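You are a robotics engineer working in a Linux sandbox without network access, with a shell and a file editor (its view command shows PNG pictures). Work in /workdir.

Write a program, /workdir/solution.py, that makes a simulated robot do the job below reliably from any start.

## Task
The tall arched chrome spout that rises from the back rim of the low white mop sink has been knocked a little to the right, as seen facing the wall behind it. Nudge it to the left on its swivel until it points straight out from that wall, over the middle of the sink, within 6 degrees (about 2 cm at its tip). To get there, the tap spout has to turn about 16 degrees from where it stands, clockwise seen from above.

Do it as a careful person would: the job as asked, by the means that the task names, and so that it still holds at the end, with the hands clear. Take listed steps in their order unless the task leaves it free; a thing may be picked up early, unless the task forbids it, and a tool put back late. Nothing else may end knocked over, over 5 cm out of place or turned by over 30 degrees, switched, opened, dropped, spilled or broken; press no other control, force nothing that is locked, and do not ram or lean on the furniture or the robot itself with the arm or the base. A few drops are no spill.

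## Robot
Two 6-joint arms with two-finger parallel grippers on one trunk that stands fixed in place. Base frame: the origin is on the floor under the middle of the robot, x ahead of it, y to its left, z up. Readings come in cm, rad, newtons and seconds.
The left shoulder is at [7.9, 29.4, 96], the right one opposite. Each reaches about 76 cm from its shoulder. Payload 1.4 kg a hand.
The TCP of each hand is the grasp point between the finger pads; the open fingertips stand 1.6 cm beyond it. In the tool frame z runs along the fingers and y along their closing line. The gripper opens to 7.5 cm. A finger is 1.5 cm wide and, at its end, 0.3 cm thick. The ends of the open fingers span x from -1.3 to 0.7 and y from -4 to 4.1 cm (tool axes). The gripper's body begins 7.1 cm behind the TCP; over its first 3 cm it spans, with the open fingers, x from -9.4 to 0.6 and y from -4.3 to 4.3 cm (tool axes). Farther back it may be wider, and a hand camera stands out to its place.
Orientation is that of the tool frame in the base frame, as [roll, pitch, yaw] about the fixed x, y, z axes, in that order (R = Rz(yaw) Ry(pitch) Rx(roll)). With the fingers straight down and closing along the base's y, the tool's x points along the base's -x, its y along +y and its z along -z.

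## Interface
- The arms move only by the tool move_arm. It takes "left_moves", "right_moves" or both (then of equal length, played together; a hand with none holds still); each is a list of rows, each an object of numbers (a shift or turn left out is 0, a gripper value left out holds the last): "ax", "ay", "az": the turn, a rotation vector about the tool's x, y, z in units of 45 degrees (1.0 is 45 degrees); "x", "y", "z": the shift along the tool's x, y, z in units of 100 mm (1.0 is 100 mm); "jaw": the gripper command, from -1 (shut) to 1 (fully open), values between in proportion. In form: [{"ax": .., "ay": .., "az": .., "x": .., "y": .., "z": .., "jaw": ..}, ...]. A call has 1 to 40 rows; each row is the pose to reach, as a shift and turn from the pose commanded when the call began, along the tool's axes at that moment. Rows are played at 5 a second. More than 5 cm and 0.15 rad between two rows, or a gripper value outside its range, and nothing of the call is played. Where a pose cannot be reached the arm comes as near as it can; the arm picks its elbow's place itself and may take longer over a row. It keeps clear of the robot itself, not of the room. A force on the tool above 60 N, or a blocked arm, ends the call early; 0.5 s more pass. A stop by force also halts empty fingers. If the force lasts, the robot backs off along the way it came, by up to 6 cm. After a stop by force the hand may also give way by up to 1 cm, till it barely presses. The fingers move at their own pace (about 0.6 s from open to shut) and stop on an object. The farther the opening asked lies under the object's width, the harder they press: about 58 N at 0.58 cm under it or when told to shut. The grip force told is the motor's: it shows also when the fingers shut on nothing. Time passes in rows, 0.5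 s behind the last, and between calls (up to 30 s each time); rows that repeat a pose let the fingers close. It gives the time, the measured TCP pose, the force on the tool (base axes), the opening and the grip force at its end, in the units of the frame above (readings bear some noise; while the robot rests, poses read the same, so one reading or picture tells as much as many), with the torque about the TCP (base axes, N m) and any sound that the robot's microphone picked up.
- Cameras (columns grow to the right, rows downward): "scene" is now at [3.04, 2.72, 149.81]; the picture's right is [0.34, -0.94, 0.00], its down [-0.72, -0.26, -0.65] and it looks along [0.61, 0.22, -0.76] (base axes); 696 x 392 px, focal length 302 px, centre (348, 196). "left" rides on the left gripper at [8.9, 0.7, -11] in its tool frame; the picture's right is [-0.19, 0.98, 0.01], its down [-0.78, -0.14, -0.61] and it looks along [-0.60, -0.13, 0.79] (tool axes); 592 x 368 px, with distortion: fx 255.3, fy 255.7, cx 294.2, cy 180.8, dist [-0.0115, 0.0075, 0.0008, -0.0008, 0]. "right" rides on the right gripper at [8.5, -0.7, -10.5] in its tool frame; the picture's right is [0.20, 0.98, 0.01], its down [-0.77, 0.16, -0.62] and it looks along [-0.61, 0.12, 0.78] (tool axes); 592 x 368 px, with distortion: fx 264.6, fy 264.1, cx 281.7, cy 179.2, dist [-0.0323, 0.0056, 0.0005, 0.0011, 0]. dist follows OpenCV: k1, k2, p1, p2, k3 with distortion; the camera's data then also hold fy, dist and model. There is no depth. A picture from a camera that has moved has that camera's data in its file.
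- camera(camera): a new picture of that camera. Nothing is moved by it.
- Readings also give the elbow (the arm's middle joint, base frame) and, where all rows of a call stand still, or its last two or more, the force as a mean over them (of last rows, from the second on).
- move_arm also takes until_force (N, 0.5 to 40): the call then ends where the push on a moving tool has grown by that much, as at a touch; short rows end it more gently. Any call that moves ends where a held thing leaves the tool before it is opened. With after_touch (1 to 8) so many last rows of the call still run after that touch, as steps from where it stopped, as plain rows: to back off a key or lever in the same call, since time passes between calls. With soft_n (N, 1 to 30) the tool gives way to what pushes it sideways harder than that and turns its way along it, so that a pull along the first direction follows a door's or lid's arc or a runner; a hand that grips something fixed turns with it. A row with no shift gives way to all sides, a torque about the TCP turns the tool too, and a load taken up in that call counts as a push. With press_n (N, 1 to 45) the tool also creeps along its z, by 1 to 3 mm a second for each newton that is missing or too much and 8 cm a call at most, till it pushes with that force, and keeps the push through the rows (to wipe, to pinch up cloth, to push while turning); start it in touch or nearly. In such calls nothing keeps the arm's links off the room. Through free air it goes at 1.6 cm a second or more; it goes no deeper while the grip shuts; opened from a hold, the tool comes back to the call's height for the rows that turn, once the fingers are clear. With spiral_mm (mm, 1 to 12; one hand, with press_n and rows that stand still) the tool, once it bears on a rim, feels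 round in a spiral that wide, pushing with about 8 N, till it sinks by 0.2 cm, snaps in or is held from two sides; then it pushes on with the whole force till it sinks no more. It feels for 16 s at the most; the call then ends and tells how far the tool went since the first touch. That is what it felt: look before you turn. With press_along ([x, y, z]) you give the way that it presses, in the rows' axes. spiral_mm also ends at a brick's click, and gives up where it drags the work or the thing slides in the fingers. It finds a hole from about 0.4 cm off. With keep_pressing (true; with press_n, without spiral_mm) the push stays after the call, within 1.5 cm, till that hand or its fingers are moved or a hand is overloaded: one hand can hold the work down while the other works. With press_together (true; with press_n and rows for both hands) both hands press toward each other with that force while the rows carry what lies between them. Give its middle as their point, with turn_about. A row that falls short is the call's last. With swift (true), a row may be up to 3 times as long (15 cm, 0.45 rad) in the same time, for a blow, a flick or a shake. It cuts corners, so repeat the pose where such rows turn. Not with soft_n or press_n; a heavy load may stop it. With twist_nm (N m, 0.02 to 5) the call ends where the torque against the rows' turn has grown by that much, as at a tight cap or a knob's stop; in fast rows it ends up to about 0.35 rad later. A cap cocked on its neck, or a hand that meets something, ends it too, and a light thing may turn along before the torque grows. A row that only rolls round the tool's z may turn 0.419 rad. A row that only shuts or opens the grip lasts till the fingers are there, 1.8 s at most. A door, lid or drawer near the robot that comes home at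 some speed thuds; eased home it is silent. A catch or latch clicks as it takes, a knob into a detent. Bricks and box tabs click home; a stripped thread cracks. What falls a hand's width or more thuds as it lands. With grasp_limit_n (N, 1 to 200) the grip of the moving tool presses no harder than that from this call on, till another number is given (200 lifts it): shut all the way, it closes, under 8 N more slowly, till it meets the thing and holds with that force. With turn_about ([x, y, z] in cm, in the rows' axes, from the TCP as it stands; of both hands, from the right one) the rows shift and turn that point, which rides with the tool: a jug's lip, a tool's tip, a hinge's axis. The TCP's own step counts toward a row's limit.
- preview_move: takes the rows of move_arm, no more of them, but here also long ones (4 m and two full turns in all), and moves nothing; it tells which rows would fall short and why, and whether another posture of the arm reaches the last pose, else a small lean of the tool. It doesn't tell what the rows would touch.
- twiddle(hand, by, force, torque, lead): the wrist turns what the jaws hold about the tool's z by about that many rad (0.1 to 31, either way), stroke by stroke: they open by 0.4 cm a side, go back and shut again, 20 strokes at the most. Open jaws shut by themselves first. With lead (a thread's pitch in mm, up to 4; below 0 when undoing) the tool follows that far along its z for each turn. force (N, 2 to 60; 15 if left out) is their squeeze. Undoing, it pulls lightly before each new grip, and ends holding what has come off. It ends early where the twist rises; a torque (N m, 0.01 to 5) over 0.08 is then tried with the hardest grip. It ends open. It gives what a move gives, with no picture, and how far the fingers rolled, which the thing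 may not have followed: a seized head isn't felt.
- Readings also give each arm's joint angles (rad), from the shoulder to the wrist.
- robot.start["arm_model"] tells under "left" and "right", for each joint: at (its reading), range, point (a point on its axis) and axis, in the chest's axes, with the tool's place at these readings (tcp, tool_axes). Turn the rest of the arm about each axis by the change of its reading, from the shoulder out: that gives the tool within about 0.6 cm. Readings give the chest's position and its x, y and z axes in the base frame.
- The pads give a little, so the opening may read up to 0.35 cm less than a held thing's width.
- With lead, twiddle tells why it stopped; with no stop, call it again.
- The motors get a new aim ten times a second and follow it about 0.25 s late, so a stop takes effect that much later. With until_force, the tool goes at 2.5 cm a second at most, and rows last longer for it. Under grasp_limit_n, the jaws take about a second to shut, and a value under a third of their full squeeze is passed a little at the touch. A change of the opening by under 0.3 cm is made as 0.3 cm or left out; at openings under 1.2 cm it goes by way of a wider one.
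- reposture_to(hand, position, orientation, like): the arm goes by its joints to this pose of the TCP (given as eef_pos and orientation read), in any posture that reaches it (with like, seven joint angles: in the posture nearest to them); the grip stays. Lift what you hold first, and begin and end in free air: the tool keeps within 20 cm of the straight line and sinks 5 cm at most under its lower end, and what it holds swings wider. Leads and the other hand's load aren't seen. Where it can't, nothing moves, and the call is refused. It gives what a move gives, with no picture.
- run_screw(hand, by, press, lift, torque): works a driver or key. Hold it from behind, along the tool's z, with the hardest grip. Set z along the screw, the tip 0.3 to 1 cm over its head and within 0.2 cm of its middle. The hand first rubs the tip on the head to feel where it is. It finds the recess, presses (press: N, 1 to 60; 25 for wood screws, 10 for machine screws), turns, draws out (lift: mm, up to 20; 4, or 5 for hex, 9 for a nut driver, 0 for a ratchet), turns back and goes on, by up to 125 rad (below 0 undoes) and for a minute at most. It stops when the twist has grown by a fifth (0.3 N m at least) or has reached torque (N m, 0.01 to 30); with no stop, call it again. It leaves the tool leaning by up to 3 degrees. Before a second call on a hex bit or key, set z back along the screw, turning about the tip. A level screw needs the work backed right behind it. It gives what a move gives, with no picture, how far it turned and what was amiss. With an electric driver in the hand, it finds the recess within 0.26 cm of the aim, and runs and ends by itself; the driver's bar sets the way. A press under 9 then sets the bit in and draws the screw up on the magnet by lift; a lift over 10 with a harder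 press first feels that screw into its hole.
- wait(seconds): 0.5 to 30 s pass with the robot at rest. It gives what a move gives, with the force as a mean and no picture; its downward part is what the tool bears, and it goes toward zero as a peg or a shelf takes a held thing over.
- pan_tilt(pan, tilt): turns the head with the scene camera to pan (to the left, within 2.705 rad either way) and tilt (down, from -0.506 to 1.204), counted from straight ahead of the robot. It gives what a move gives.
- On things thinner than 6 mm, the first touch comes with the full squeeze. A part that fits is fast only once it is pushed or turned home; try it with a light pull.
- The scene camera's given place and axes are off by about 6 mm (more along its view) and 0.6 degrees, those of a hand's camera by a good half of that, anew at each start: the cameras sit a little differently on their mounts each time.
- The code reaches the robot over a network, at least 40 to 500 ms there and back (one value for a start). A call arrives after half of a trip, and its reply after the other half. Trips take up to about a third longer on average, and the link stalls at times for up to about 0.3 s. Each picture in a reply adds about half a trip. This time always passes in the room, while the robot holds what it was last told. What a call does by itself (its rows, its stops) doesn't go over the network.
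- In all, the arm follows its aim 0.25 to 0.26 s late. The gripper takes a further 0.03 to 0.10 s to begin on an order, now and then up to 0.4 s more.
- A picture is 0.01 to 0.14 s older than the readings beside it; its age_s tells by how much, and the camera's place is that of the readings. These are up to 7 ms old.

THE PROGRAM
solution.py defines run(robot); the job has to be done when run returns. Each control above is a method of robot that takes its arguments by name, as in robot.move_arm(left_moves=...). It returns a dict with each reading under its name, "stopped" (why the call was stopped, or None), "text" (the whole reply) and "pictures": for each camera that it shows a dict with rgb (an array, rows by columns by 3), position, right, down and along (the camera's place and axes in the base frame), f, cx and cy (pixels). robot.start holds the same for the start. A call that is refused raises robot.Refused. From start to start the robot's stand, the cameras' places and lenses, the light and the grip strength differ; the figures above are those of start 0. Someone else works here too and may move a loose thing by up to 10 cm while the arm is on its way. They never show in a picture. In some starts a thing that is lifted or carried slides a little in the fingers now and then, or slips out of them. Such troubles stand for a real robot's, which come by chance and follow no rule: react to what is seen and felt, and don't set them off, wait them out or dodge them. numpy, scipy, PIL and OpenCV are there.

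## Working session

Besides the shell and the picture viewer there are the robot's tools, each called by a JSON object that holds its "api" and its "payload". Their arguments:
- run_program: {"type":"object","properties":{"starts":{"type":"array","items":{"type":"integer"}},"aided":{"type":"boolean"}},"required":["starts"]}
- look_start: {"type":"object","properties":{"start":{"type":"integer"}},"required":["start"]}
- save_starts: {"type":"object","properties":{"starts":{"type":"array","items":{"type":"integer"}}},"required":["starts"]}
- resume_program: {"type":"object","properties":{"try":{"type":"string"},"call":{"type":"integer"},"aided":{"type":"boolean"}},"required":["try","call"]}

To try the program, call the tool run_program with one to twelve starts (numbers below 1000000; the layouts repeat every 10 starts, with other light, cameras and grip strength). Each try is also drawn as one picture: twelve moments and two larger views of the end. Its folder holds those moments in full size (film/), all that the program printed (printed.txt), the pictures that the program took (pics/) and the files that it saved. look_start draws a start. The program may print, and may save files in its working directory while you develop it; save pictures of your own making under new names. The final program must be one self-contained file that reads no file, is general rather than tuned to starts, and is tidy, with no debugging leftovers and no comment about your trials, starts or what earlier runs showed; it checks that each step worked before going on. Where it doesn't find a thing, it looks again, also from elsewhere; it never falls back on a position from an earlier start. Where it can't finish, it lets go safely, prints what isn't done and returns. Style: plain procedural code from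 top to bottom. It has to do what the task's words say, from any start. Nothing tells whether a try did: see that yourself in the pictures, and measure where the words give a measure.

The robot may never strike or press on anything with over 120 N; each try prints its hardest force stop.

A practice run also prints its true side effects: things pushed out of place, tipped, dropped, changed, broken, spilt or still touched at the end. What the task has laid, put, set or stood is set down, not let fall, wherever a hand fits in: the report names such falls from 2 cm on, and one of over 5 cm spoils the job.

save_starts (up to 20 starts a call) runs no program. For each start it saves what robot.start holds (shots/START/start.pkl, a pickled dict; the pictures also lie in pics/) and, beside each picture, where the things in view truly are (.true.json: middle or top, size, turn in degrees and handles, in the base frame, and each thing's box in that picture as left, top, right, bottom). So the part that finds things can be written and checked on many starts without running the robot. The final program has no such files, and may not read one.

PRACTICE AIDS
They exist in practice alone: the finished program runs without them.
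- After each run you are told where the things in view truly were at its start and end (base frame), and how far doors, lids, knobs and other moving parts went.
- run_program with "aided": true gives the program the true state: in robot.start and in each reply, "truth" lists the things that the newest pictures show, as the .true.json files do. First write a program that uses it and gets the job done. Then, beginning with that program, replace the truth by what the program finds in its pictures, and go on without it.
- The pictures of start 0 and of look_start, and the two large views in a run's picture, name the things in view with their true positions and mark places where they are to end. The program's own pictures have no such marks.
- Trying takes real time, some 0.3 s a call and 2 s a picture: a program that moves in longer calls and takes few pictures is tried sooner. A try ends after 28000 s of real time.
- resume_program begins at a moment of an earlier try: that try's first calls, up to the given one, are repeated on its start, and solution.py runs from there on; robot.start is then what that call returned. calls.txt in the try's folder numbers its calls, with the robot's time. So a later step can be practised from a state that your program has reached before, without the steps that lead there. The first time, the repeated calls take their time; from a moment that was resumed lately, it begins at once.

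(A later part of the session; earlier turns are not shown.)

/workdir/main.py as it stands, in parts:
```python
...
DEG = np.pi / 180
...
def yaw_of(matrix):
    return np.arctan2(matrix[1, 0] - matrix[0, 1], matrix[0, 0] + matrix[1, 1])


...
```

```bash
cd /workdir && cat main.py
```

```text
"""Nudge the mop sink's swivel spout round until it points straight out from the wall.

The outline of the sink and its tap is fitted to the pictures. That gives the
swivel's axis, the wall's direction and the spout's angle. The side of a finger
then pushes the spout's head along its arc, the hand draws back, and the angle
is measured anew.

Lengths are in cm, angles in rad. A pose is a pair (position, rotation matrix).
The sink frame has its origin where the swivel's axis meets the rim, x out from
the wall, y to the right as seen facing the wall, z up. The spout's angle counts
from x toward y.
"""
import itertools

import cv2
import numpy as np
from scipy.spatial.transform import Rotation

DEG = np.pi / 180
X, Y, Z = np.eye(3)

# The shape of the sink and its tap, in the sink frame.
RIM_OUTSIDE = (-4.9, 44.8, 25.0)  # back, front, half width
RIM_INSIDE = (8.4, 41.8, 22.1)
SINK_MIDDLE = 20.0 * X
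USUAL_RIM_HEIGHT = 32.0  # only seeds the search: the fit finds the height
REACH = 21.0  # from the swivel's axis to the spout's head
ARCH_FOOT = 38.2
TUBE_RADIUS = 1.09
HEAD_RADIUS = 1.27
HEAD_BOTTOM, HEAD_TOP = 26.6, 36.2
ABOVE_PIPE = 62.0  # a TCP this high passes over the doser's pipe, which ends above the spout

# How far a fit may shift and turn the sink, and how much of an outline has to show.
SCENE_LEEWAY = [5, 5, 1, 0.5 * DEG, 0.5 * DEG, 5 * DEG]
HAND_LEEWAY = [1.5, 1.5, 1.5, 3 * DEG, 3 * DEG, 3 * DEG]
SINK_FOUND, SINK_SEEN = 0.5, 0.28
SPOUT_SEEN_BY_HEAD, SPOUT_SEEN_BY_HAND = 0.5, 0.4

# How far the head pans past the tap, look by look.
GLANCES = (0.1, -0.1, 0.35, -0.35)

# Hand poses in the sink frame. Heading and pitch are in degrees: heading 0 points at
# the wall and more comes in from the right, pitch 0 is level and 90 points down.
# From these places the hand's camera sees the tap between the fingers: point, heading, pitch.
LOOKOUTS = (((42, -3, 40), -10, 62), ((48, -4, 40), -6, 60),
            ((43, -3, 41), -16, 60), ((42, -8, 38), -20, 62))
# Ways to push, flat enough to keep the wrist under the doser's pipe:
# jaw, heading, pitch, height, and how far the TCP reaches past the head's middle.
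# Open fingers stand astride the head and push with a pad; shut ones reach a little farther.
OPEN, SHUT = 1, -1
PUSHES = ((OPEN, 8, 12, 32, 0.5), (OPEN, -15, 18, 31, 0.5), (OPEN, -24, 20, 31, 0.5),
          (OPEN, -33, 20, 31, 0.5), (OPEN, 18, 10, 35, 0.5), (SHUT, 22, 10, 37.5, 0.3),
          (SHUT, 24, 9, 38.5, -0.6), (SHUT, 24, 9, 39, -1.3), (SHUT, 24, 9, 39, -1.9))
# Sideways from the head's middle to the TCP: in passing, and in pushing, when the hand gives a bit.
GAPS = {OPEN: (0.0, -3.0), SHUT: (4.0, 1.6)}
STAND_OFF = 6.0
MOST_LAG = 4.0
FORCE_LIMIT = 30.0
AGREEMENT = 2 * DEG
CLOSE_ENOUGH = 2.5 * DEG
TOLERANCE = 6 * DEG
MOST_NUDGES = 5


# ---------------------------------------------------------------- geometry

def unit(v):
    return v / np.linalg.norm(v, axis=-1, keepdims=True)


def rotation(vector):
    return Rotation.from_rotvec(vector).as_matrix()


def yaw_of(matrix):
    return np.arctan2(matrix[1, 0] - matrix[0, 1], matrix[0, 0] + matrix[1, 1])


def to_base(frame, points):
    return frame[0] + points @ frame[1].T


def to_frame(frame, points):
    return (points - frame[0]) @ frame[1]


def head_point(angle, height):
    return np.array([REACH * np.cos(angle), REACH * np.sin(angle), height])


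def steps(limit, step):
    return np.arange(-limit, limit + step / 2, step)


def grid(*axes):
    return np.array(list(itertools.product(*axes)), float)


# ---------------------------------------------------------------- outlines
# An outline is an array of edge samples, each a point and the edge's direction.

def rim_outline(count):
    """Both edges of the rim, directed so that its bright top lies on their left."""
    samples = []
    for (back, front, half), way in ((RIM_OUTSIDE, 1), (RIM_INSIDE, -1)):
        corners = np.array([[back, -half, 0], [front, -half, 0], [front, half, 0], [back, half, 0]])
        for a, b in zip(corners, np.roll(corners, -1, axis=0)):
            samples += [(a + share * (b - a), way * unit(b - a))
                        for share in np.linspace(0.08, 0.92, count)]
    return np.array(samples)


def tube_outline(centres, directions, radius, eye):
    """Both flanks of a tube as seen from the point eye."""
    directions = np.broadcast_to(directions, centres.shape)
    flank = radius * unit(np.cross(directions, centres - eye))
    return np.concatenate([np.stack([centres + side * flank, directions], 1) for side in (1, -1)])


def riser_outline(eye):
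    return tube_outline(np.outer(np.linspace(11, ARCH_FOOT, 12), Z), Z, TUBE_RADIUS, eye)


def spout_outline(angle, eye):
    """What swings round the riser: the arch, the head and the head's lower end."""
    out = head_point(angle, 0) / REACH
    bend = np.linspace(0.9, np.pi, 10)[:, None]
    arch = tube_outline(ARCH_FOOT * Z + REACH / 2 * ((1 - np.cos(bend)) * out + np.sin(bend) * Z),
                        np.sin(bend) * out + np.cos(bend) * Z, TUBE_RADIUS, eye)
    head = tube_outline(REACH * out + np.outer(np.linspace(HEAD_BOTTOM + 0.6, HEAD_TOP, 12), Z),
                        Z, HEAD_RADIUS, eye)
    near = unit((eye - REACH * out) * [1, 1, 0])
    lip = rotation(np.outer(steps(0.4, 0.2), Z)) @ near
    end = np.stack([head_point(angle, HEAD_BOTTOM) + HEAD_RADIUS * lip, np.cross(lip, Z)], 1)
    return np.concatenate([arch, head, end])


# ---------------------------------------------------------------- vision

def make_view(picture):
    """A picture as a pinhole view: its pose, its lens and its colour gradients."""
    lens = np.array([[picture["f"], 0, picture["cx"]],
                     [0, picture.get("fy", picture["f"]), picture["cy"]], [0, 0, 1]])
    rgb = picture["rgb"].astype(np.float32)
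    size = rgb.shape[1::-1]
    maps = cv2.initUndistortRectifyMap(lens, np.array(picture.get("dist", np.zeros(5)), float),
                                       None, lens, size, cv2.CV_32FC1)
    rgb = cv2.remap(rgb, *maps, cv2.INTER_LINEAR, borderMode=cv2.BORDER_REPLICATE)
    rgb = cv2.GaussianBlur(rgb, (0, 0), 0.7)
    level = cv2.GaussianBlur(rgb, (0, 0), 4) + 0.3 * rgb.mean()
    axes = np.column_stack([picture[name] for name in ("right", "down", "along")])
    return {"pose": (np.array(picture["position"], float), axes), "lens": lens, "size": size,
            "gx": cv2.Sobel(rgb, -1, 1, 0, scale=1 / 8) / level,
            "gy": cv2.Sobel(rgb, -1, 0, 1, scale=1 / 8) / level}


def project(view, frame, outline):
    """Pixels, unit normals and visibility of an outline, for one frame or a stack of them."""
    eye, axes = view["pose"]
    to_pixels = axes @ view["lens"].T
    turn = np.swapaxes(frame[1], -1, -2) @ to_pixels
    points = outline[:, 0] @ turn + ((frame[0] - eye) @ to_pixels)[..., None, :]
    directions = outline[:, 1] @ turn
    pixels = points[..., :2] / np.maximum(points[..., 2:], 1)
    normals = unit(directions[..., :2] - pixels * directions[..., 2:])[..., ::-1] * [1, -1]
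    inside = (pixels > 1) & (pixels < np.array(view["size"]) - 2)
    return pixels, normals, inside[..., 0] & inside[..., 1] & (points[..., 2] > 1)


def edge_quality(across, along):
    """Near 1 on a clear edge that runs the expected way, near 0 elsewhere."""
    across = np.maximum(across, 0)
    return across ** 2 / (across ** 2 + 6 * along ** 2 + 0.02 ** 2)


def rank_frames(view, origins, turns, slack):
    """The given frames, those first whose rim has most edges within slack pixels of it."""
    gx, gy = view["gx"].mean(2), view["gy"].mean(2)
    disc = cv2.getStructuringElement(cv2.MORPH_ELLIPSE, (2 * slack + 1, 2 * slack + 1))
    maps = []
    for way in np.arange(0, 360, 10) * DEG:
        c, s = float(np.cos(way)), float(np.sin(way))
        quality = edge_quality(c * gx + s * gy, c * gy - s * gx) ** 2
        maps.append(cv2.GaussianBlur(cv2.dilate(cv2.blur(quality, (3, 3)), disc), (0, 0), slack / 2))
    maps, outline, scores = np.array(maps), rim_outline(6), []
    for first in range(0, len(origins), 2000):
        batch = slice(first, first + 2000)
        pixels, normals, seen = project(view, (origins[batch], turns[batch]), outline)
        pixels = np.rint(pixels * seen[..., None]).astype(int)
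        ways = np.rint(np.arctan2(normals[..., 1], normals[..., 0]) / (10 * DEG)).astype(int)
        scores.append((maps[ways, pixels[..., 1], pixels[..., 0]] * seen).sum(1))
    order = np.argsort(-np.concatenate(scores))
    return origins[order], turns[order]


def match_edges(view, frame, outline, spread, bright_left):
    """For each sample: how far along its normal the likeliest edge lies, and how good it is."""
    pixels, normals, seen = project(view, frame, outline)
    offsets = steps(2.5 * spread, 0.25)
    probes = (pixels[:, None] + offsets[:, None] * normals[:, None]).astype(np.float32)
    gx, gy = (cv2.remap(view[name], probes, None, cv2.INTER_CUBIC) for name in ("gx", "gy"))
    nx, ny = normals.T[..., None, None]
    across, along = nx * gx + ny * gy, (nx * gy - ny * gx).mean(2)
    across = across.mean(2) if bright_left else np.sqrt((across ** 2).mean(2))
    peak = np.zeros(across.shape, bool)
    peak[:, 1:-1] = (across[:, 1:-1] >= across[:, :-2]) & (across[:, 1:-1] > across[:, 2:])
    quality = peak * edge_quality(across, along) * np.exp(-0.5 * (offsets / spread) ** 2)
    return offsets[quality.argmax(1)], quality.max(1) * seen


def changed(view, frame, change):
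    """The frame shifted by change[:3] and turned about the camera by change[3:6]."""
    eye, turn = view["pose"][0], rotation(change[..., 3:6])
    return eye + turn @ (frame[0] - eye) + change[..., :3], turn @ frame[1]


def refine(view, frame, angle, leeway, spreads):
    """Draws the outline onto the picture's edges; with angle None, all but the spout.

    leeway is how far the frame may be expected to shift and turn. Gives the frame,
    the angle and how well rim, riser and spout are each borne out, from 0 to 1.
    """
    def model(change):
        moved = changed(view, frame, change)
        eye = to_frame(moved, view["pose"][0])
        spout = [] if angle is None else [spout_outline(angle + change[6], eye)]
        return moved, [rim, riser_outline(eye)] + spout

    def drawn(change):
        moved, parts = model(change)
        return project(view, moved, np.concatenate(parts))

    rim, change = rim_outline(16), np.zeros(7)
    stiffness = np.diag(np.r_[leeway, 10 * DEG] ** -2.0)
    for spread in spreads:
        moved, parts = model(change)
        matches = [match_edges(view, moved, part, spread, part is rim) for part in parts]
        offsets, weights = np.concatenate(matches, axis=1)
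        pixels, normals, _ = drawn(change)
        slopes = np.array([((drawn(change + 1e-4 * axis)[0] - pixels) * normals).sum(1) / 1e-4
                           for axis in np.eye(7)])
        weighted = slopes * weights / spread
        change += np.linalg.solve(weighted @ slopes.T + stiffness,
                                  weighted @ offsets - stiffness @ change)
    return (changed(view, frame, change), None if angle is None else angle + change[6],
            [quality.mean() for _, quality in matches])


def fit_sinks(view, origins, turns, slack, leeway):
    """Refines the most promising of many frames; gives each with its support, the best first."""
    origins, turns = rank_frames(view, origins, turns, slack)
    fits = []
    while len(origins) and len(fits) < 10:
        frame, _, support = refine(view, (origins[0], turns[0]), None, leeway,
                                   np.geomspace(1.5 * slack, 1, 9))
        fits.append((frame, 0.85 * support[0] + 0.15 * support[1]))
        other = (np.linalg.norm(origins - origins[0], axis=1)
                 + 25 * np.linalg.norm(turns - turns[0], axis=(1, 2))) > 5
        origins, turns = origins[other], turns[other]
    return sorted(fits, key=lambda fit: -fit[1])


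def search_picture(name, picture):
    """Looks all over one picture for a sink that faces the robot.

    Gives the best frame and its support, reckoned on the part that lies in the picture.
    """
    view = make_view(picture)
    middles = grid(np.arange(0, 100, 2.5), steps(100, 2.5), [USUAL_RIM_HEIGHT])
    upright = np.stack([middles, np.broadcast_to(X, middles.shape)], 1)
    middles = middles[project(view, (np.zeros(3), np.eye(3)), upright)[2]]
    if not len(middles):
        return None, 0.0
    yaws = np.arctan2(-middles[:, 1:2], -middles[:, :1]) + steps(80, 4) * DEG
    turns = rotation(np.outer(yaws, Z))
    origins = np.repeat(middles, yaws.shape[1], axis=0) - turns @ SINK_MIDDLE
    slack, tilt = (4, 0.5 * DEG) if name == "scene" else (8, 3 * DEG)
    frame, support = fit_sinks(view, origins, turns, slack, [10, 10, 1, tilt, tilt, 10 * DEG])[0]
    return frame, support / max(project(view, frame, rim_outline(16))[2].mean(), 0.6)


def sight_spout(name, picture, guess):
    """The sink's frame, close to a guess, and the spout's angle; None if they don't show."""
    view = make_view(picture)
    if name == "scene":
        leeway, slack, spread, needed = SCENE_LEEWAY, 2, 1.0, SPOUT_SEEN_BY_HEAD
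        changes = grid(steps(9, 1), steps(9, 1), steps(9, 3) * DEG)
        turns = rotation(np.outer(changes[:, 2], Z)) @ guess[1]
        origins = to_base(guess, SINK_MIDDLE) + changes * [1, 1, 0] - turns @ SINK_MIDDLE
    else:
        leeway, slack, spread, needed = HAND_LEEWAY, 5, 2.0, SPOUT_SEEN_BY_HAND
        origins, turns = changed(view, guess, grid([0], [0], [0], *[steps(10, 1) * DEG] * 3))
    angles = steps(45, 0.25) * DEG
    for frame, support in fit_sinks(view, origins, turns, slack, leeway):
        if support < SINK_SEEN:
            break
        eye = to_frame(frame, view["pose"][0])
        scores = [match_edges(view, frame, spout_outline(angle, eye), spread, False)[1].mean()
                  for angle in angles]
        frame, angle, supports = refine(view, frame, angles[np.argmax(scores)], leeway,
                                        np.geomspace(1.5 * spread, 1, 8))
        if supports[2] > needed:
            return frame, angle
    return None


def levelled(frame):
    """The upright frame that has the sink's middle in the same place."""
    turn = rotation(yaw_of(frame[1]) * Z)
    return to_base(frame, SINK_MIDDLE) - turn @ SINK_MIDDLE, turn


# ---------------------------------------------------------------- motion
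# An arm is a dict: its side, the pose last commanded (aim) and the pose last read (at).

def read_pose(reply, side):
    return (np.array(reply[side + "_eef_pos"], float),
            Rotation.from_euler("xyz", reply[side + "_orientation"]).as_matrix())


def hand_pose(sink, point, heading, pitch):
    """A hand pose given in the sink frame, in the base frame; the fingers close level."""
    turn = rotation((180 + heading) * DEG * Z) @ rotation((90 + pitch) * DEG * Y)
    return to_base(sink, np.array(point, float)), sink[1] @ turn


def way_to(arm, pose):
    """Shift and turn from the commanded pose to this one, along the tool's axes."""
    turn = Rotation.from_matrix(arm["aim"][1].T @ pose[1]).as_rotvec()
    return to_frame(arm["aim"], pose[0]), turn


def make_row(shift, turn):
    values = np.r_[shift / 10, turn / (45 * DEG)].tolist()
    return dict(zip(("x", "y", "z", "ax", "ay", "az"), values))


def in_reach(robot, arm, poses):
    rows = [make_row(*way_to(arm, pose)) for pose in poses]
    return "every row is in reach" in robot.preview_move(**{arm["side"] + "_moves": rows})["text"]


def move(robot, arm, pose, jaw=None, gently=False):
    """Moves straight to a pose; tells whether the hand got there unhindered."""
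    shift, turn = way_to(arm, pose)
    count = min(int(max(np.linalg.norm(shift) / (0.5 if gently else 2.5),
                        np.linalg.norm(turn) / 0.1)) + 1, 39)
    shares = np.minimum(np.arange(1, count + 2) / count, 1)
    grip = {} if jaw is None else {"jaw": jaw}
    call = {arm["side"] + "_moves": [{**make_row(s * shift, s * turn), **grip} for s in shares]}
    if gently:
        call["until_force"] = FORCE_LIMIT
    reply = robot.move_arm(**call)
    arrived = not reply["stopped"] and "out of reach" not in reply["text"]
    arm["at"] = read_pose(reply, arm["side"])
    arm["aim"] = pose if arrived else arm["at"]
    if not arrived:
        print(f"The {arm['side']} hand stopped short: {reply['stopped'] or 'out of reach'}")
    return arrived


def move_to_any(robot, arm, poses):
    """Takes the open hand to the first of these poses that is in reach; tells whether it is there."""
    pose = next((pose for pose in poses if in_reach(robot, arm, [pose])), None)
    return pose is not None and move(robot, arm, pose, jaw=OPEN)


def slide_to_any(robot, arm, sink, points):
    """The same for points in the sink frame, without turning the hand."""
    return move_to_any(robot, arm, [(to_base(sink, np.array(point)), arm["at"][1])
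                                    for point in points])


def take_picture(robot, name):
    return robot.camera(camera=name)["pictures"][name]


def head_picture(robot, sink, aside):
    """Turns the head to the tap, or by aside past it, and takes a picture."""
    line = to_base(sink, np.array([12.0, 0, 22])) - robot.start["pictures"]["scene"]["position"]
    tilt = np.arctan2(-line[2], np.hypot(line[0], line[1]))
    robot.pan_tilt(pan=float(np.arctan2(line[1], line[0]) + aside), tilt=float(min(tilt, 1.2)))
    return take_picture(robot, "scene")


# ---------------------------------------------------------------- the job

def find_sink(robot, arms):
    """The sink's frame to some centimetres, from whichever camera sees it best.

    If none does, the hands draw back to look more steeply down, and the head looks around.
    """
    pictures = robot.start["pictures"]
    for look, pan in enumerate((None, 0.0, 0.7, -0.7, 1.4, -1.4)):
        if look == 1:
            for arm in arms:
                steeper = arm["at"][1] @ rotation(14 * DEG * Y)
                move_to_any(robot, arm, [(to_base(arm["at"], back * X - 3 * Z), steeper)
                                         for back in (6, 4)])
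        if look:
            robot.pan_tilt(pan=pan, tilt=0.95)
            pictures = {name: take_picture(robot, name) for name in pictures}
        frame, support = max((search_picture(*item) for item in pictures.items()),
                             key=lambda fit: fit[1])
        if support > SINK_FOUND:
            origin, turn = levelled(frame)
            return np.r_[origin[:2], USUAL_RIM_HEIGHT], turn
    return None


def clear_view(robot, arms, sink):
    """Takes both hands out of the head camera's way; gives the arm that faces the tap."""
    def shoulder_y(arm):
        point = robot.start["arm_model"][arm["side"]]["point"][0]
        return to_frame(sink, np.add(point, robot.start["chest position"]))[1]

    worker, idle = sorted(arms, key=lambda arm: abs(shoulder_y(arm)))
    x, y, z = to_frame(sink, idle["at"][0])
    slide_to_any(robot, idle, sink, [(max(x, 25), np.copysign(aside, shoulder_y(idle)), z)
                                     for aside in (50, 47, 44, 40) if aside > abs(y) + 3])
    # Up and away from the wall first, since the hand may stand right beside the pipe.
    x, y, z = to_frame(sink, worker["at"][0])
    if x < 43 and not slide_to_any(robot, worker, sink,
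                                   [(max(x, out), y, ABOVE_PIPE) for out in (37, 34, 31, x)]):
        return None
    x, y, z = to_frame(sink, worker["aim"][0])
    poses = [hand_pose(sink, (max(x, 43), aside, z), -5, 78) for aside in (-4, 0, -8)]
    return worker if move_to_any(robot, worker, poses) else None


def confirm_sink(robot, sink):
    """The sink's frame as the head camera, whose place is known best, sees it with its tap."""
    for aside in (0.0,) + GLANCES:
        sight = sight_spout("scene", head_picture(robot, sink, aside), sink)
        if sight is not None:
            return levelled(sight[0])
    return None


def look_with_hand(robot, arm, sink, lookout):
    """The sink's frame and the spout's angle as seen from a lookout; None if they don't show."""
    if not move_to_any(robot, arm, [hand_pose(sink, *lookout)]):
        return None
    return sight_spout(arm["side"], take_picture(robot, arm["side"]), sink)


def measure_angle(robot, arm, sink):
    """The spout's angle, once two looks agree on it: the head's first, then the hand's."""
    angles = []
    for look in GLANCES + LOOKOUTS:
        if look in GLANCES:
            sight = sight_spout("scene", head_picture(robot, sink, look), sink)
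        else:
            sight = look_with_hand(robot, arm, sink, look)
        if sight is None:
            continue
        for angle in angles:
            if abs(angle - sight[1]) < AGREEMENT:
                return (angle + sight[1]) / 2
        angles.append(sight[1])
    return None


def sink_for_hand(robot, arm, sink, angle):
    """The sink's frame in terms of the hand's readings, which are a centimetre or two off.

    A look counts only if it shows the spout at its known angle. Without such a look,
    the head camera's frame has to serve.
    """
    for lookout in LOOKOUTS:
        sight = look_with_hand(robot, arm, sink, lookout)
        if sight is None or abs(sight[1] - angle) > AGREEMENT:
            continue
        tcp = arm["at"][0]
        to_head = head_point(sight[1], 0) - to_frame(sight[0], tcp)
        origin = tcp + sink[1] @ (to_head - head_point(angle, 0))
        if np.linalg.norm(origin - sink[0]) < 6:
            return origin, sink[1]
    return sink


def push_path(sink, angle, goal, push):
    """Poses: before the head, beside it, touching it, at the goal, off it again, drawn back."""
    jaw, heading, pitch, height, past = push
    back, right = rotation(heading * DEG * Z).T[:2]
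    side = np.sign(angle - goal) * right
    free, touching = GAPS[jaw]
    stations = ((angle, free, STAND_OFF, 8), (angle, free, -past, 0), (angle, touching, -past, 0),
                (goal, touching, -past, 0), (goal, free, -past, 0), (goal, free, STAND_OFF, 8))
    return [hand_pose(sink, head_point(at, height) + gap * side + away * back, heading, pitch + dip)
            for at, gap, away, dip in stations]


def push_along(robot, arm, touch, end):
    """Pushes in short strokes; gives the share of the way that is left.

    The arm's lag is made up for only across the fingers: along them it would strain the tap.
    """
    way, lag = end[0] - touch[0], 0.0
    across = end[1] @ Y * np.sign(way @ end[1] @ Y)
    length = way @ across
    for distance in np.r_[np.arange(0, length - 0.5, 2.0), [length] * 6]:
        point = touch[0] + way * distance / length
        unhindered = move(robot, arm, (point + lag * across, end[1]), gently=True)
        left = (end[0] - arm["at"][0]) @ across
        if left < 0.2 or not unhindered:
            break
        lag = min(lag + 0.8 * (point - arm["at"][0]) @ across, MOST_LAG)
    return left / length


def nudge(robot, arm, sink, angle, goal):
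    """One push from angle toward goal, ending with the hand drawn back.

    Gives the angle that the fingers got to by their readings; None if they did not get to push.
    """
    for push in PUSHES:
        path = push_path(sink, angle, goal, push)
        if in_reach(robot, arm, path):
            break
    else:
        print("The spout is out of the arm's reach.")
        return None
    before, beside, touch, end, off, drawn_back = path
    if not move(robot, arm, before, jaw=push[0]):
        return None
    if not move(robot, arm, beside, gently=True):
        move(robot, arm, before)
        return None
    left = push_along(robot, arm, touch, end)
    for position, turn in (off, drawn_back):
        move(robot, arm, (position + left * (touch[0] - end[0]), turn))
    return goal + left * (angle - goal)


def straighten_spout(robot):
    """Does the job; gives None when it is done, else what went wrong."""
    arms = [{"side": side, "aim": read_pose(robot.start, side), "at": read_pose(robot.start, side)}
            for side in ("left", "right")]
    sink = find_sink(robot, arms)
    if sink is None:
        return "the mop sink was not found, so the spout is untouched"
    arm = clear_view(robot, arms, sink)
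    if arm is None:
        return "the hand did not get in front of the tap, so the spout is untouched"
    sink = confirm_sink(robot, sink)
    if sink is None:
        return "a second look did not bear out the sink, so the spout is untouched"

    reached = None
    for nudges in range(MOST_NUDGES + 1):
        if not move_to_any(robot, arm, [hand_pose(sink, *lookout) for lookout in LOOKOUTS]):
            return "the hand did not get to its place clear of the tap, so the spout is unchecked"
        angle = measure_angle(robot, arm, sink)
        if angle is None:
            return "the spout's direction could not be measured"
        print(f"The spout points {angle / DEG:+.1f} degrees to the right of straight out.")
        if abs(angle) < CLOSE_ENOUGH or nudges == MOST_NUDGES:
            break
        if reached is not None and abs(reached - angle) < TOLERANCE:
            # The spout followed the fingers, so the difference is how far off they truly are.
            goal = reached - angle
        else:
            work_frame, goal = sink_for_hand(robot, arm, sink, angle), 0.0
        reached = nudge(robot, arm, work_frame, angle, goal)
    return None if abs(angle) < TOLERANCE else "the spout does not point straight out yet"


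def run(robot):
    try:
        trouble = straighten_spout(robot)
    except robot.Refused as refusal:
        trouble = f"the robot refused a call, so the spout is unchecked ({refusal})"
    if trouble:
        print(f"Not done: {trouble}.")
    else:
        print("Done: the spout points straight out over the sink, and the hands are clear.")
```

```bash
cd /workdir && cat dbg.py; echo ------; cat dbg_force.py; ls
```

```text
import pickle
np.set_printoptions(precision=2,suppress=True,linewidth=200)
LOG=[];ST={'F':0}
_run,_sight,_move,_sfh,_pp,_nudge=run,sight_spout,move,sink_for_hand,push_path,nudge
def sight_spout(name,pic,guess):
    r=_sight(name,pic,guess);LOG.append(('sight',name,pic,guess,r,ST.get('at')));print('  ',name,None if r is None else round(r[1]/DEG,2),end=';');return r
class Spy:
    def __init__(s,r):s.r=r
    def move_arm(s,**k):
        r=s.r.move_arm(**k);LOG.append(('reply',{a:b for a,b in r.items() if a!='pictures'}));ST['F']=max(ST['F'],np.linalg.norm(r['left_ft_force']));return r
def move(robot,arm,pose,**k):
    r=_move(Spy(robot),arm,pose,**k);ST['at']=arm['at'];LOG.append(('move',pose,arm['at'],k,r));return r
def sink_for_hand(robot,arm,sink,angle):
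    r=_sfh(robot,arm,sink,angle);LOG.append(('meas',sink,arm['at'],(angle,r)))
    print('   hand offset',to_frame(sink,r[0]))
    return r
def push_path(sink,angle,goal,push):
    LOG.append(('path',sink,angle,goal,push));ST['push']=push;return _pp(sink,angle,goal,push)
def nudge(robot,arm,sink,angle,goal):
    ST['F']=0
    r=_nudge(robot,arm,sink,angle,goal);print('   push',ST['push'],'goal',round(goal/DEG,1),'reached',r and round(r/DEG,1),'maxF %.1f'%ST['F']);return r
def run(robot):
    try:_run(robot)
    finally:pickle.dump(LOG,open('log.pkl','wb'))
------

KEYS={0: 255301.9, 1: 241240.5, 2: 254310.9, 3: 282237.0, 4: 216278.6, 5: 240271.4, 6: 251248.2, 7: 246316.1, 8: 234300.8, 9: 205258.6, 10: 269325.4, 11: 240233.7, 12: 232317.8, 13: 227288.2, 14: 238241.9, 15: 224294.6, 16: 218295.4, 17: 267261.4, 18: 242323.5, 19: 245280.5}
_run2,_nudge2,_sfh2,_sight2=run,nudge,sink_for_hand,sight_spout
def run(robot):
    global PUSHES,nudge,sink_for_hand,sight_spout
    p=robot.start['pictures'];k=p['scene']['f']+1000*round(p['left']['f'])
    s=min(KEYS,key=lambda s:abs(KEYS[s]-k));print('case',s)
    def overshoot(robot,arm,sink,angle,goal):
        global nudge
        nudge=_nudge2;return _nudge2(robot,arm,sink,angle,-7*DEG)
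    def blank():
        for c in p.values(): c['rgb']=np.full_like(c['rgb'],90)
    if s==8: PUSHES=PUSHES[-1:]
    if s==7: PUSHES=PUSHES[-2:]
    if s==17: PUSHES=PUSHES[-3:]
    if s in (18,15,12): nudge=overshoot
    if s==5: PUSHES=PUSHES[3:];blank()
    if s==6: PUSHES=PUSHES[2:];sink_for_hand=lambda r,a,sink,an:sink
    if s==3: blank();sink_for_hand=lambda r,a,sink,an:sink
    if s==9: sight_spout=lambda n,pic,g:None if n=='scene' else _sight2(n,pic,g)
    _run2(robot)
C.pkl
a.txt
aided1.py
aided2.py
an1.py
an2.py
b.txt
ba.py
ba2.py
clr.py
clr2.py
clr3.py
clr4.py
clr5.py
clr6.py
clr7.py
clr8.py
dbg.py
dbg_force.py
h0.png
h1.png
lib0.py
m0.png
m1.png
main.py
main_v1.py
main_v2.py
main_v3.py
pics
pv.py
runs
shots
side.py
solution.py
start0
t1.py
t2.py
t3.py
t4.py
v1.png
v2.png
v3.png
v4.png
vision.py
viz.py
viz2.py
viz3.py
z.png
```

```bash
cd /workdir && cat main.py dbg.py > solution.py && python -c "import ast;ast.parse(open('solution.py').read())"
```

```text
(no output)
```

{"api": "run_program", "payload": {"starts": [76,85,175,185,236,245,265,296,66,86]}}

```text
start 76: the program ran to its end; ended at 40 s after 31 calls; force stops 0; side effects: none; picture: runs/016_start76/film.png
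truly, at the start (base frame, cm): tap spout middle [51.8, 51.7, 68.2], turned to 16.0 degrees (shut 0.0, open 60.0); doser tap middle [54.0, 43.1, 101.0], turned to 0.0 degrees (shut 0.0, open 90.0); doser water valve middle [58.3, 26.6, 100.0], turned to 90.0 degrees (shut 0.0, open 90.0)
truly, at the end (base frame, cm): tap spout middle [51.5, 53.7, 68.2], turned to 2.2 degrees (shut 0.0, open 60.0); doser water valve middle [58.3, 26.6, 100.0], turned to 90.0 degrees (shut 0.0, open 90.0)
truly, parts that move: tap spout turns from 0 (shut) to 60 (open) degrees: 16 at the start, 2.2 to 16 on the way, 2.2 at the end; doser tap turns from 0 (shut) to 90 (open) degrees: 0 at the start, 0 to 0 on the way, 0 at the end; doser water valve turns from 0 (shut) to 90 (open) degrees: 90 at the start, 90 to 90 on the way, 90 at the end; sixth locker latch turns from 0 (shut) to 90 (open) degrees: 90 at the start, 90 to 90 on the way, 90 at the end; third locker latch turns from 0 (shut) to 90 (open) degrees: 90 at the start, 90 to 90 on the way, 90 at the end; tap lever turns from 0 (shut) to 40 (open) degrees: -0 at the start, -0 to -0 on the way, -0 at the end
   scene 15.38;   scene 15.31;   scene 15.25;The spout points +15.3 degrees to the right of straight out.
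   left 15.59;   hand offset [ 0.75  0.7  -0.14]
   push (1, -15, 18, 31, 0.5) goal 0.0 reached 0.1 maxF 3.4
   scene 1.63;   scene 1.69;The spout points +1.7 degrees to the right of straight out.
Done: the spout points straight out over the sink, and the hands are clear.

start 85: the program ran to its end; ended at 40 s after 33 calls; force stops 0; side effects: none; picture: runs/016_start85/film.png
truly, at the start (base frame, cm): tap spout middle [54.4, 46.6, 67.3], turned to 16.0 degrees (shut 0.0, open 60.0); doser tap middle [56.1, 37.8, 100.1], turned to 0.0 degrees (shut 0.0, open 90.0); doser water valve middle [59.3, 21.1, 99.1], turned to 90.0 degrees (shut 0.0, open 90.0)
truly, at the end (base frame, cm): tap spout middle [54.2, 48.9, 67.3], turned to 0.4 degrees (shut 0.0, open 60.0); doser water valve middle [59.3, 21.1, 99.1], turned to 90.0 degrees (shut 0.0, open 90.0)
truly, parts that move: tap spout turns from 0 (shut) to 60 (open) degrees: 16 at the start, 0.4 to 16 on the way, 0.4 at the end; doser tap turns from 0 (shut) to 90 (open) degrees: 0 at the start, 0 to 0 on the way, 0 at the end; doser water valve turns from 0 (shut) to 90 (open) degrees: 90 at the start, 90 to 90 on the way, 90 at the end; tap lever turns from 0 (shut) to 40 (open) degrees: -0 at the start, -0 to -0 on the way, -0 at the end
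   scene 16.17;   scene 15.62;   scene 15.61;The spout points +15.6 degrees to the right of straight out.
   left 15.57;   hand offset [-0.18 -0.23 -0.74]
   push (1, -15, 18, 31, 0.5) goal 0.0 reached -0.2 maxF 3.7
   scene 0.05;   scene 0.13;The spout points +0.1 degrees to the right of straight out.
Done: the spout points straight out over the sink, and the hands are clear.

start 175: the program ran to its end; ended at 39 s after 31 calls; force stops 0; side effects: none; picture: runs/016_start175/film.png
truly, at the start (base frame, cm): tap spout middle [54.4, 46.6, 67.3], turned to 16.0 degrees (shut 0.0, open 60.0); doser tap middle [56.1, 37.8, 100.1], turned to 0.0 degrees (shut 0.0, open 90.0); doser water valve middle [59.3, 21.1, 99.1], turned to 90.0 degrees (shut 0.0, open 90.0)
truly, at the end (base frame, cm): tap spout middle [54.2, 48.9, 67.3], turned to 0.4 degrees (shut 0.0, open 60.0); doser water valve middle [59.3, 21.1, 99.1], turned to 90.0 degrees (shut 0.0, open 90.0)
truly, parts that move: tap spout turns from 0 (shut) to 60 (open) degrees: 16 at the start, 0.4 to 16 on the way, 0.4 at the end; doser tap turns from 0 (shut) to 90 (open) degrees: 0 at the start, 0 to 0 on the way, 0 at the end; doser water valve turns from 0 (shut) to 90 (open) degrees: 90 at the start, 90 to 90 on the way, 90 at the end; third locker latch turns from 0 (shut) to 90 (open) degrees: 90 at the start, 90 to 90 on the way, 90 at the end; tap lever turns from 0 (shut) to 40 (open) degrees: 0 at the start, 0 to 0 on the way, 0 at the end
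   scene 15.67;   scene 15.64;   scene 15.49;The spout points +15.6 degrees to the right of straight out.
   left 15.69;   hand offset [-0.78  0.49 -0.91]
   push (1, -15, 18, 31, 0.5) goal 0.0 reached -0.1 maxF 5.1
   scene -0.17;   scene -1.14;The spout points -0.7 degrees to the right of straight out.
Done: the spout points straight out over the sink, and the hands are clear.

start 185: the program ran to its end; ended at 44 s after 31 calls; force stops 0; side effects: none; picture: runs/016_start185/film.png
truly, at the start (base frame, cm): tap spout middle [54.4, 46.6, 67.3], turned to 16.0 degrees (shut 0.0, open 60.0); doser tap middle [56.1, 37.8, 100.1], turned to 0.0 degrees (shut 0.0, open 90.0); doser water valve middle [59.3, 21.1, 99.1], turned to 90.0 degrees (shut 0.0, open 90.0)
truly, at the end (base frame, cm): tap spout middle [54.2, 48.7, 67.3], turned to 1.7 degrees (shut 0.0, open 60.0); doser water valve middle [59.3, 21.1, 99.1], turned to 90.0 degrees (shut 0.0, open 90.0)
truly, parts that move: tap spout turns from 0 (shut) to 60 (open) degrees: 16 at the start, 1.7 to 16 on the way, 1.7 at the end; doser tap turns from 0 (shut) to 90 (open) degrees: 0 at the start, 0 to 0 on the way, 0 at the end; doser water valve turns from 0 (shut) to 90 (open) degrees: 90 at the start, 90 to 90 on the way, 90 at the end; third locker latch turns from 0 (shut) to 90 (open) degrees: 90 at the start, 90 to 90 on the way, 90 at the end; tap lever turns from 0 (shut) to 40 (open) degrees: -0 at the start, -0 to -0 on the way, -0 at the end
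   scene 15.64;   scene 15.9;   scene 15.46;The spout points +15.7 degrees to the right of straight out.
   left 15.81;   hand offset [ 0.21  0.74 -2.4 ]
   push (1, -15, 18, 31, 0.5) goal 0.0 reached 0.3 maxF 4.3
   scene 1.13;   scene 1.11;The spout points +1.1 degrees to the right of straight out.
Done: the spout points straight out over the sink, and the hands are clear.

start 236: the program ran to its end; ended at 38 s after 31 calls; force stops 0; side effects: none; picture: runs/016_start236/film.png
truly, at the start (base frame, cm): tap spout middle [51.8, 51.7, 68.2], turned to 16.0 degrees (shut 0.0, open 60.0); sixth locker latch middle [25.5, 90.5, 77.0], turned to 90.0 degrees (shut 0.0, open 90.0); doser water valve middle [58.3, 26.6, 100.0], turned to 90.0 degrees (shut 0.0, open 90.0); doser tap middle [54.0, 43.1, 101.0], turned to 0.0 degrees (shut 0.0, open 90.0)
truly, at the end (base frame, cm): tap spout middle [51.5, 54.0, 68.2], turned to 0.2 degrees (shut 0.0, open 60.0); doser water valve middle [58.3, 26.6, 100.0], turned to 90.0 degrees (shut 0.0, open 90.0)
truly, parts that move: tap spout turns from 0 (shut) to 60 (open) degrees: 16 at the start, 0.2 to 16 on the way, 0.2 at the end; sixth locker latch turns from 0 (shut) to 90 (open) degrees: 90 at the start, 90 to 90 on the way, 90 at the end; doser water valve turns from 0 (shut) to 90 (open) degrees: 90 at the start, 90 to 90 on the way, 90 at the end; doser tap turns from 0 (shut) to 90 (open) degrees: 0 at the start, 0 to 0 on the way, 0 at the end; tap lever turns from 0 (shut) to 40 (open) degrees: -0 at the start, -0 to -0 on the way, -0 at the end
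   scene 15.23;   scene 15.5;   scene 15.38;The spout points +15.4 degrees to the right of straight out.
   left 15.67;   hand offset [-0.85  0.67  0.69]
   push (1, -15, 18, 31, 0.5) goal 0.0 reached -0.7 maxF 4.1
   scene -0.54;   scene -0.26;The spout points -0.4 degrees to the right of straight out.
Done: the spout points straight out over the sink, and the hands are clear.

start 245: the program ran to its end; ended at 48 s after 31 calls; force stops 0; side effects: none; picture: runs/016_start245/film.png
truly, at the start (base frame, cm): tap spout middle [54.4, 46.6, 67.3], turned to 16.0 degrees (shut 0.0, open 60.0); doser tap middle [56.1, 37.8, 100.1], turned to 0.0 degrees (shut 0.0, open 90.0); doser water valve middle [59.3, 21.1, 99.1], turned to 90.0 degrees (shut 0.0, open 90.0)
truly, at the end (base frame, cm): tap spout middle [54.2, 48.7, 67.3], turned to 2.0 degrees (shut 0.0, open 60.0); doser water valve middle [59.3, 21.1, 99.1], turned to 90.0 degrees (shut 0.0, open 90.0)
truly, parts that move: tap spout turns from 0 (shut) to 60 (open) degrees: 16 at the start, 2 to 16 on the way, 2 at the end; doser tap turns from 0 (shut) to 90 (open) degrees: 0 at the start, 0 to 0 on the way, 0 at the end; doser water valve turns from 0 (shut) to 90 (open) degrees: 90 at the start, 90 to 90 on the way, 90 at the end; sixth locker latch turns from 0 (shut) to 90 (open) degrees: 90 at the start, 90 to 90 on the way, 90 at the end; third locker latch turns from 0 (shut) to 90 (open) degrees: 90 at the start, 90 to 90 on the way, 90 at the end; tap lever turns from 0 (shut) to 40 (open) degrees: -0 at the start, -0 to -0 on the way, -0 at the end
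   scene 15.34;   scene 15.52;   scene 15.56;The spout points +15.5 degrees to the right of straight out.
   left 15.74;   hand offset [ 0.17  1.29 -1.16]
   push (1, -15, 18, 31, 0.5) goal 0.0 reached 0.0 maxF 4.9
   scene 1.63;   scene 1.75;The spout points +1.7 degrees to the right of straight out.
Done: the spout points straight out over the sink, and the hands are clear.

start 265: the program ran to its end; ended at 43 s after 31 calls; force stops 0; side effects: none; picture: runs/016_start265/film.png
truly, at the start (base frame, cm): tap spout middle [54.4, 46.6, 67.3], turned to 16.0 degrees (shut 0.0, open 60.0); doser tap middle [56.1, 37.8, 100.1], turned to 0.0 degrees (shut 0.0, open 90.0); doser water valve middle [59.3, 21.1, 99.1], turned to 90.0 degrees (shut 0.0, open 90.0)
truly, at the end (base frame, cm): tap spout middle [54.2, 49.1, 67.3], turned to -1.0 degrees (shut 0.0, open 60.0); doser water valve middle [59.3, 21.1, 99.1], turned to 90.0 degrees (shut 0.0, open 90.0)
truly, parts that move: tap spout turns from 0 (shut) to 60 (open) degrees: 16 at the start, -1 to 16 on the way, -1 at the end; doser tap turns from 0 (shut) to 90 (open) degrees: 0 at the start, 0 to 0 on the way, 0 at the end; doser water valve turns from 0 (shut) to 90 (open) degrees: 90 at the start, 90 to 90 on the way, 90 at the end; tap lever turns from 0 (shut) to 40 (open) degrees: -0 at the start, -0 to -0 on the way, -0 at the end
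   scene 14.8;   scene 15.38;   scene 15.42;The spout points +15.4 degrees to the right of straight out.
   left 15.68;   hand offset [ 1.57 -0.   -0.42]
   push (1, -15, 18, 31, 0.5) goal 0.0 reached -0.5 maxF 3.5
   scene -1.5;   scene -1.62;The spout points -1.6 degrees to the right of straight out.
Done: the spout points straight out over the sink, and the hands are clear.

start 296: the program ran to its end; ended at 41 s after 31 calls; force stops 0; side effects: none; picture: runs/016_start296/film.png
truly, at the start (base frame, cm): tap spout middle [51.8, 51.7, 68.2], turned to 16.0 degrees (shut 0.0, open 60.0); doser tap middle [54.0, 43.1, 101.0], turned to 0.0 degrees (shut 0.0, open 90.0); doser water valve middle [58.3, 26.6, 100.0], turned to 90.0 degrees (shut 0.0, open 90.0)
truly, at the end (base frame, cm): tap spout middle [51.5, 54.0, 68.2], turned to 0.3 degrees (shut 0.0, open 60.0); doser water valve middle [58.3, 26.6, 100.0], turned to 90.0 degrees (shut 0.0, open 90.0)
truly, parts that move: tap spout turns from 0 (shut) to 60 (open) degrees: 16 at the start, 0.3 to 16 on the way, 0.3 at the end; doser tap turns from 0 (shut) to 90 (open) degrees: 0 at the start, 0 to 0 on the way, 0 at the end; doser water valve turns from 0 (shut) to 90 (open) degrees: 90 at the start, 90 to 90 on the way, 90 at the end; sixth locker latch turns from 0 (shut) to 90 (open) degrees: 90 at the start, 90 to 90 on the way, 90 at the end; third locker latch turns from 0 (shut) to 90 (open) degrees: 90 at the start, 90 to 90 on the way, 90 at the end; tap lever turns from 0 (shut) to 40 (open) degrees: -0 at the start, -0 to -0 on the way, -0 at the end
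   scene 15.34;   scene 15.39;   scene 15.58;The spout points +15.5 degrees to the right of straight out.
   left 15.82;   hand offset [0.36 0.57 0.13]
   push (1, -15, 18, 31, 0.5) goal 0.0 reached -0.3 maxF 4.3
   scene -0.51;   scene -0.07;The spout points -0.3 degrees to the right of straight out.
Done: the spout points straight out over the sink, and the hands are clear.

start 66: the program ran to its end; ended at 37 s after 31 calls; force stops 0; side effects: none; picture: runs/016_start66/film.png
truly, at the start (base frame, cm): tap spout middle [51.8, 51.7, 68.2], turned to 16.0 degrees (shut 0.0, open 60.0); sixth locker latch middle [25.5, 90.5, 77.0], turned to 90.0 degrees (shut 0.0, open 90.0); doser tap middle [54.0, 43.1, 101.0], turned to 0.0 degrees (shut 0.0, open 90.0); doser water valve middle [58.3, 26.6, 100.0], turned to 90.0 degrees (shut 0.0, open 90.0); third locker latch middle [25.5, 90.5, 121.4], turned to 90.0 degrees (shut 0.0, open 90.0)
truly, at the end (base frame, cm): tap spout middle [51.5, 53.9, 68.2], turned to 1.1 degrees (shut 0.0, open 60.0); doser water valve middle [58.3, 26.6, 100.0], turned to 90.0 degrees (shut 0.0, open 90.0)
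truly, parts that move: tap spout turns from 0 (shut) to 60 (open) degrees: 16 at the start, 1.1 to 16 on the way, 1.1 at the end; sixth locker latch turns from 0 (shut) to 90 (open) degrees: 90 at the start, 90 to 90 on the way, 90 at the end; doser tap turns from 0 (shut) to 90 (open) degrees: 0 at the start, 0 to 0 on the way, 0 at the end; doser water valve turns from 0 (shut) to 90 (open) degrees: 90 at the start, 90 to 90 on the way, 90 at the end; third locker latch turns from 0 (shut) to 90 (open) degrees: 90 at the start, 90 to 90 on the way, 90 at the end; tap lever turns from 0 (shut) to 40 (open) degrees: -0 at the start, -0 to -0 on the way, -0 at the end
   scene 15.65;   scene 15.49;   scene 15.25;The spout points +15.4 degrees to the right of straight out.
   left 15.71;   hand offset [1.77 1.45 0.81]
   push (1, -15, 18, 31, 0.5) goal 0.0 reached -0.2 maxF 4.1
   scene 0.54;   scene 0.67;The spout points +0.6 degrees to the right of straight out.
Done: the spout points straight out over the sink, and the hands are clear.

start 86: the program ran to its end; ended at 42 s after 31 calls; force stops 0; side effects: none; picture: runs/016_start86/film.png
truly, at the start (base frame, cm): tap spout middle [51.8, 51.8, 68.2], turned to 16.0 degrees (shut 0.0, open 60.0); doser water valve middle [58.3, 26.6, 100.0], turned to 90.0 degrees (shut 0.0, open 90.0); doser tap middle [54.0, 43.1, 101.0], turned to 0.0 degrees (shut 0.0, open 90.0)
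truly, at the end (base frame, cm): tap spout middle [51.5, 54.2, 68.2], turned to -1.0 degrees (shut 0.0, open 60.0); doser water valve middle [58.3, 26.6, 100.0], turned to 90.0 degrees (shut 0.0, open 90.0)
truly, parts that move: tap spout turns from 0 (shut) to 60 (open) degrees: 16 at the start, -1 to 16 on the way, -1 at the end; doser water valve turns from 0 (shut) to 90 (open) degrees: 90 at the start, 90 to 90 on the way, 90 at the end; doser tap turns from 0 (shut) to 90 (open) degrees: 0 at the start, 0 to 0 on the way, 0 at the end; third locker latch turns from 0 (shut) to 90 (open) degrees: 90 at the start, 90 to 90 on the way, 90 at the end; tap lever turns from 0 (shut) to 40 (open) degrees: -0 at the start, -0 to -0 on the way, -0 at the end
   scene 16.93;   scene 15.76;   scene 15.45;The spout points +15.6 degrees to the right of straight out.
   left 15.72;   hand offset [-2.1  -1.02 -0.19]
   push (1, -15, 18, 31, 0.5) goal 0.0 reached -0.6 maxF 4.6
   scene -2.12;   scene -1.41;The spout points -1.8 degrees to the right of straight out.
Done: the spout points straight out over the sink, and the hands are clear.
```

View /workdir/runs/016_start185/film.png

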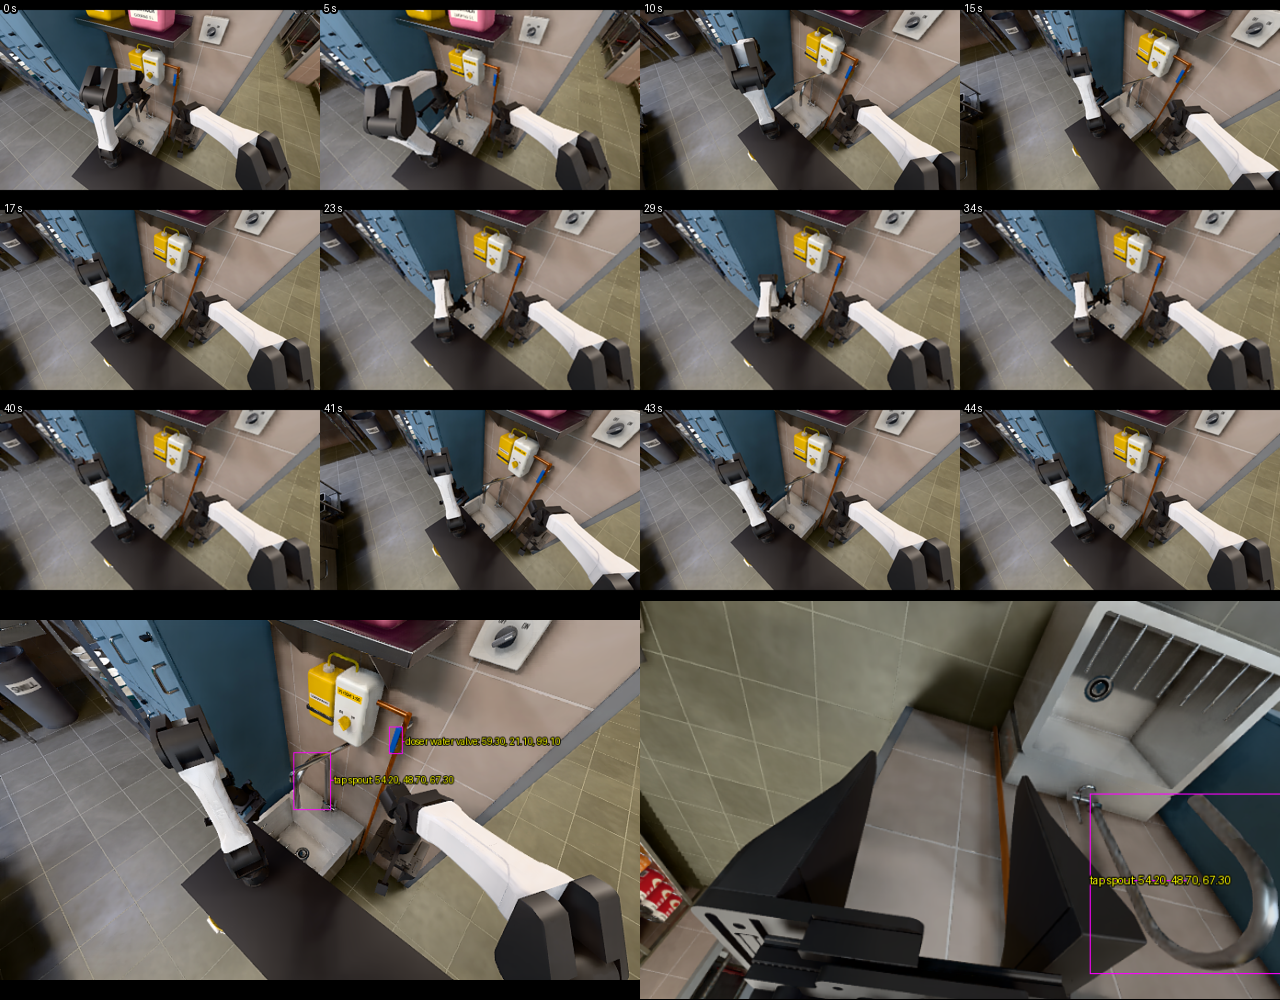

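```bash
cd /workdir && cat > dbg_blank.py <<'EOF'

_run3,_sp3=run,search_picture
def search_picture(name,pic):
    r=_sp3(name,pic);print('   search',name,None if r[0] is None else (r[0][0],round(yaw_of(r[0][1])/DEG,1)),round(r[1],2));return r
def run(robot):
    for c in robot.start['pictures'].values(): c['rgb']=np.full_like(c['rgb'],90)
    _run3(robot)
EOF
cat main.py dbg.py dbg_blank.py > solution.py
```

```text
(no output)
```

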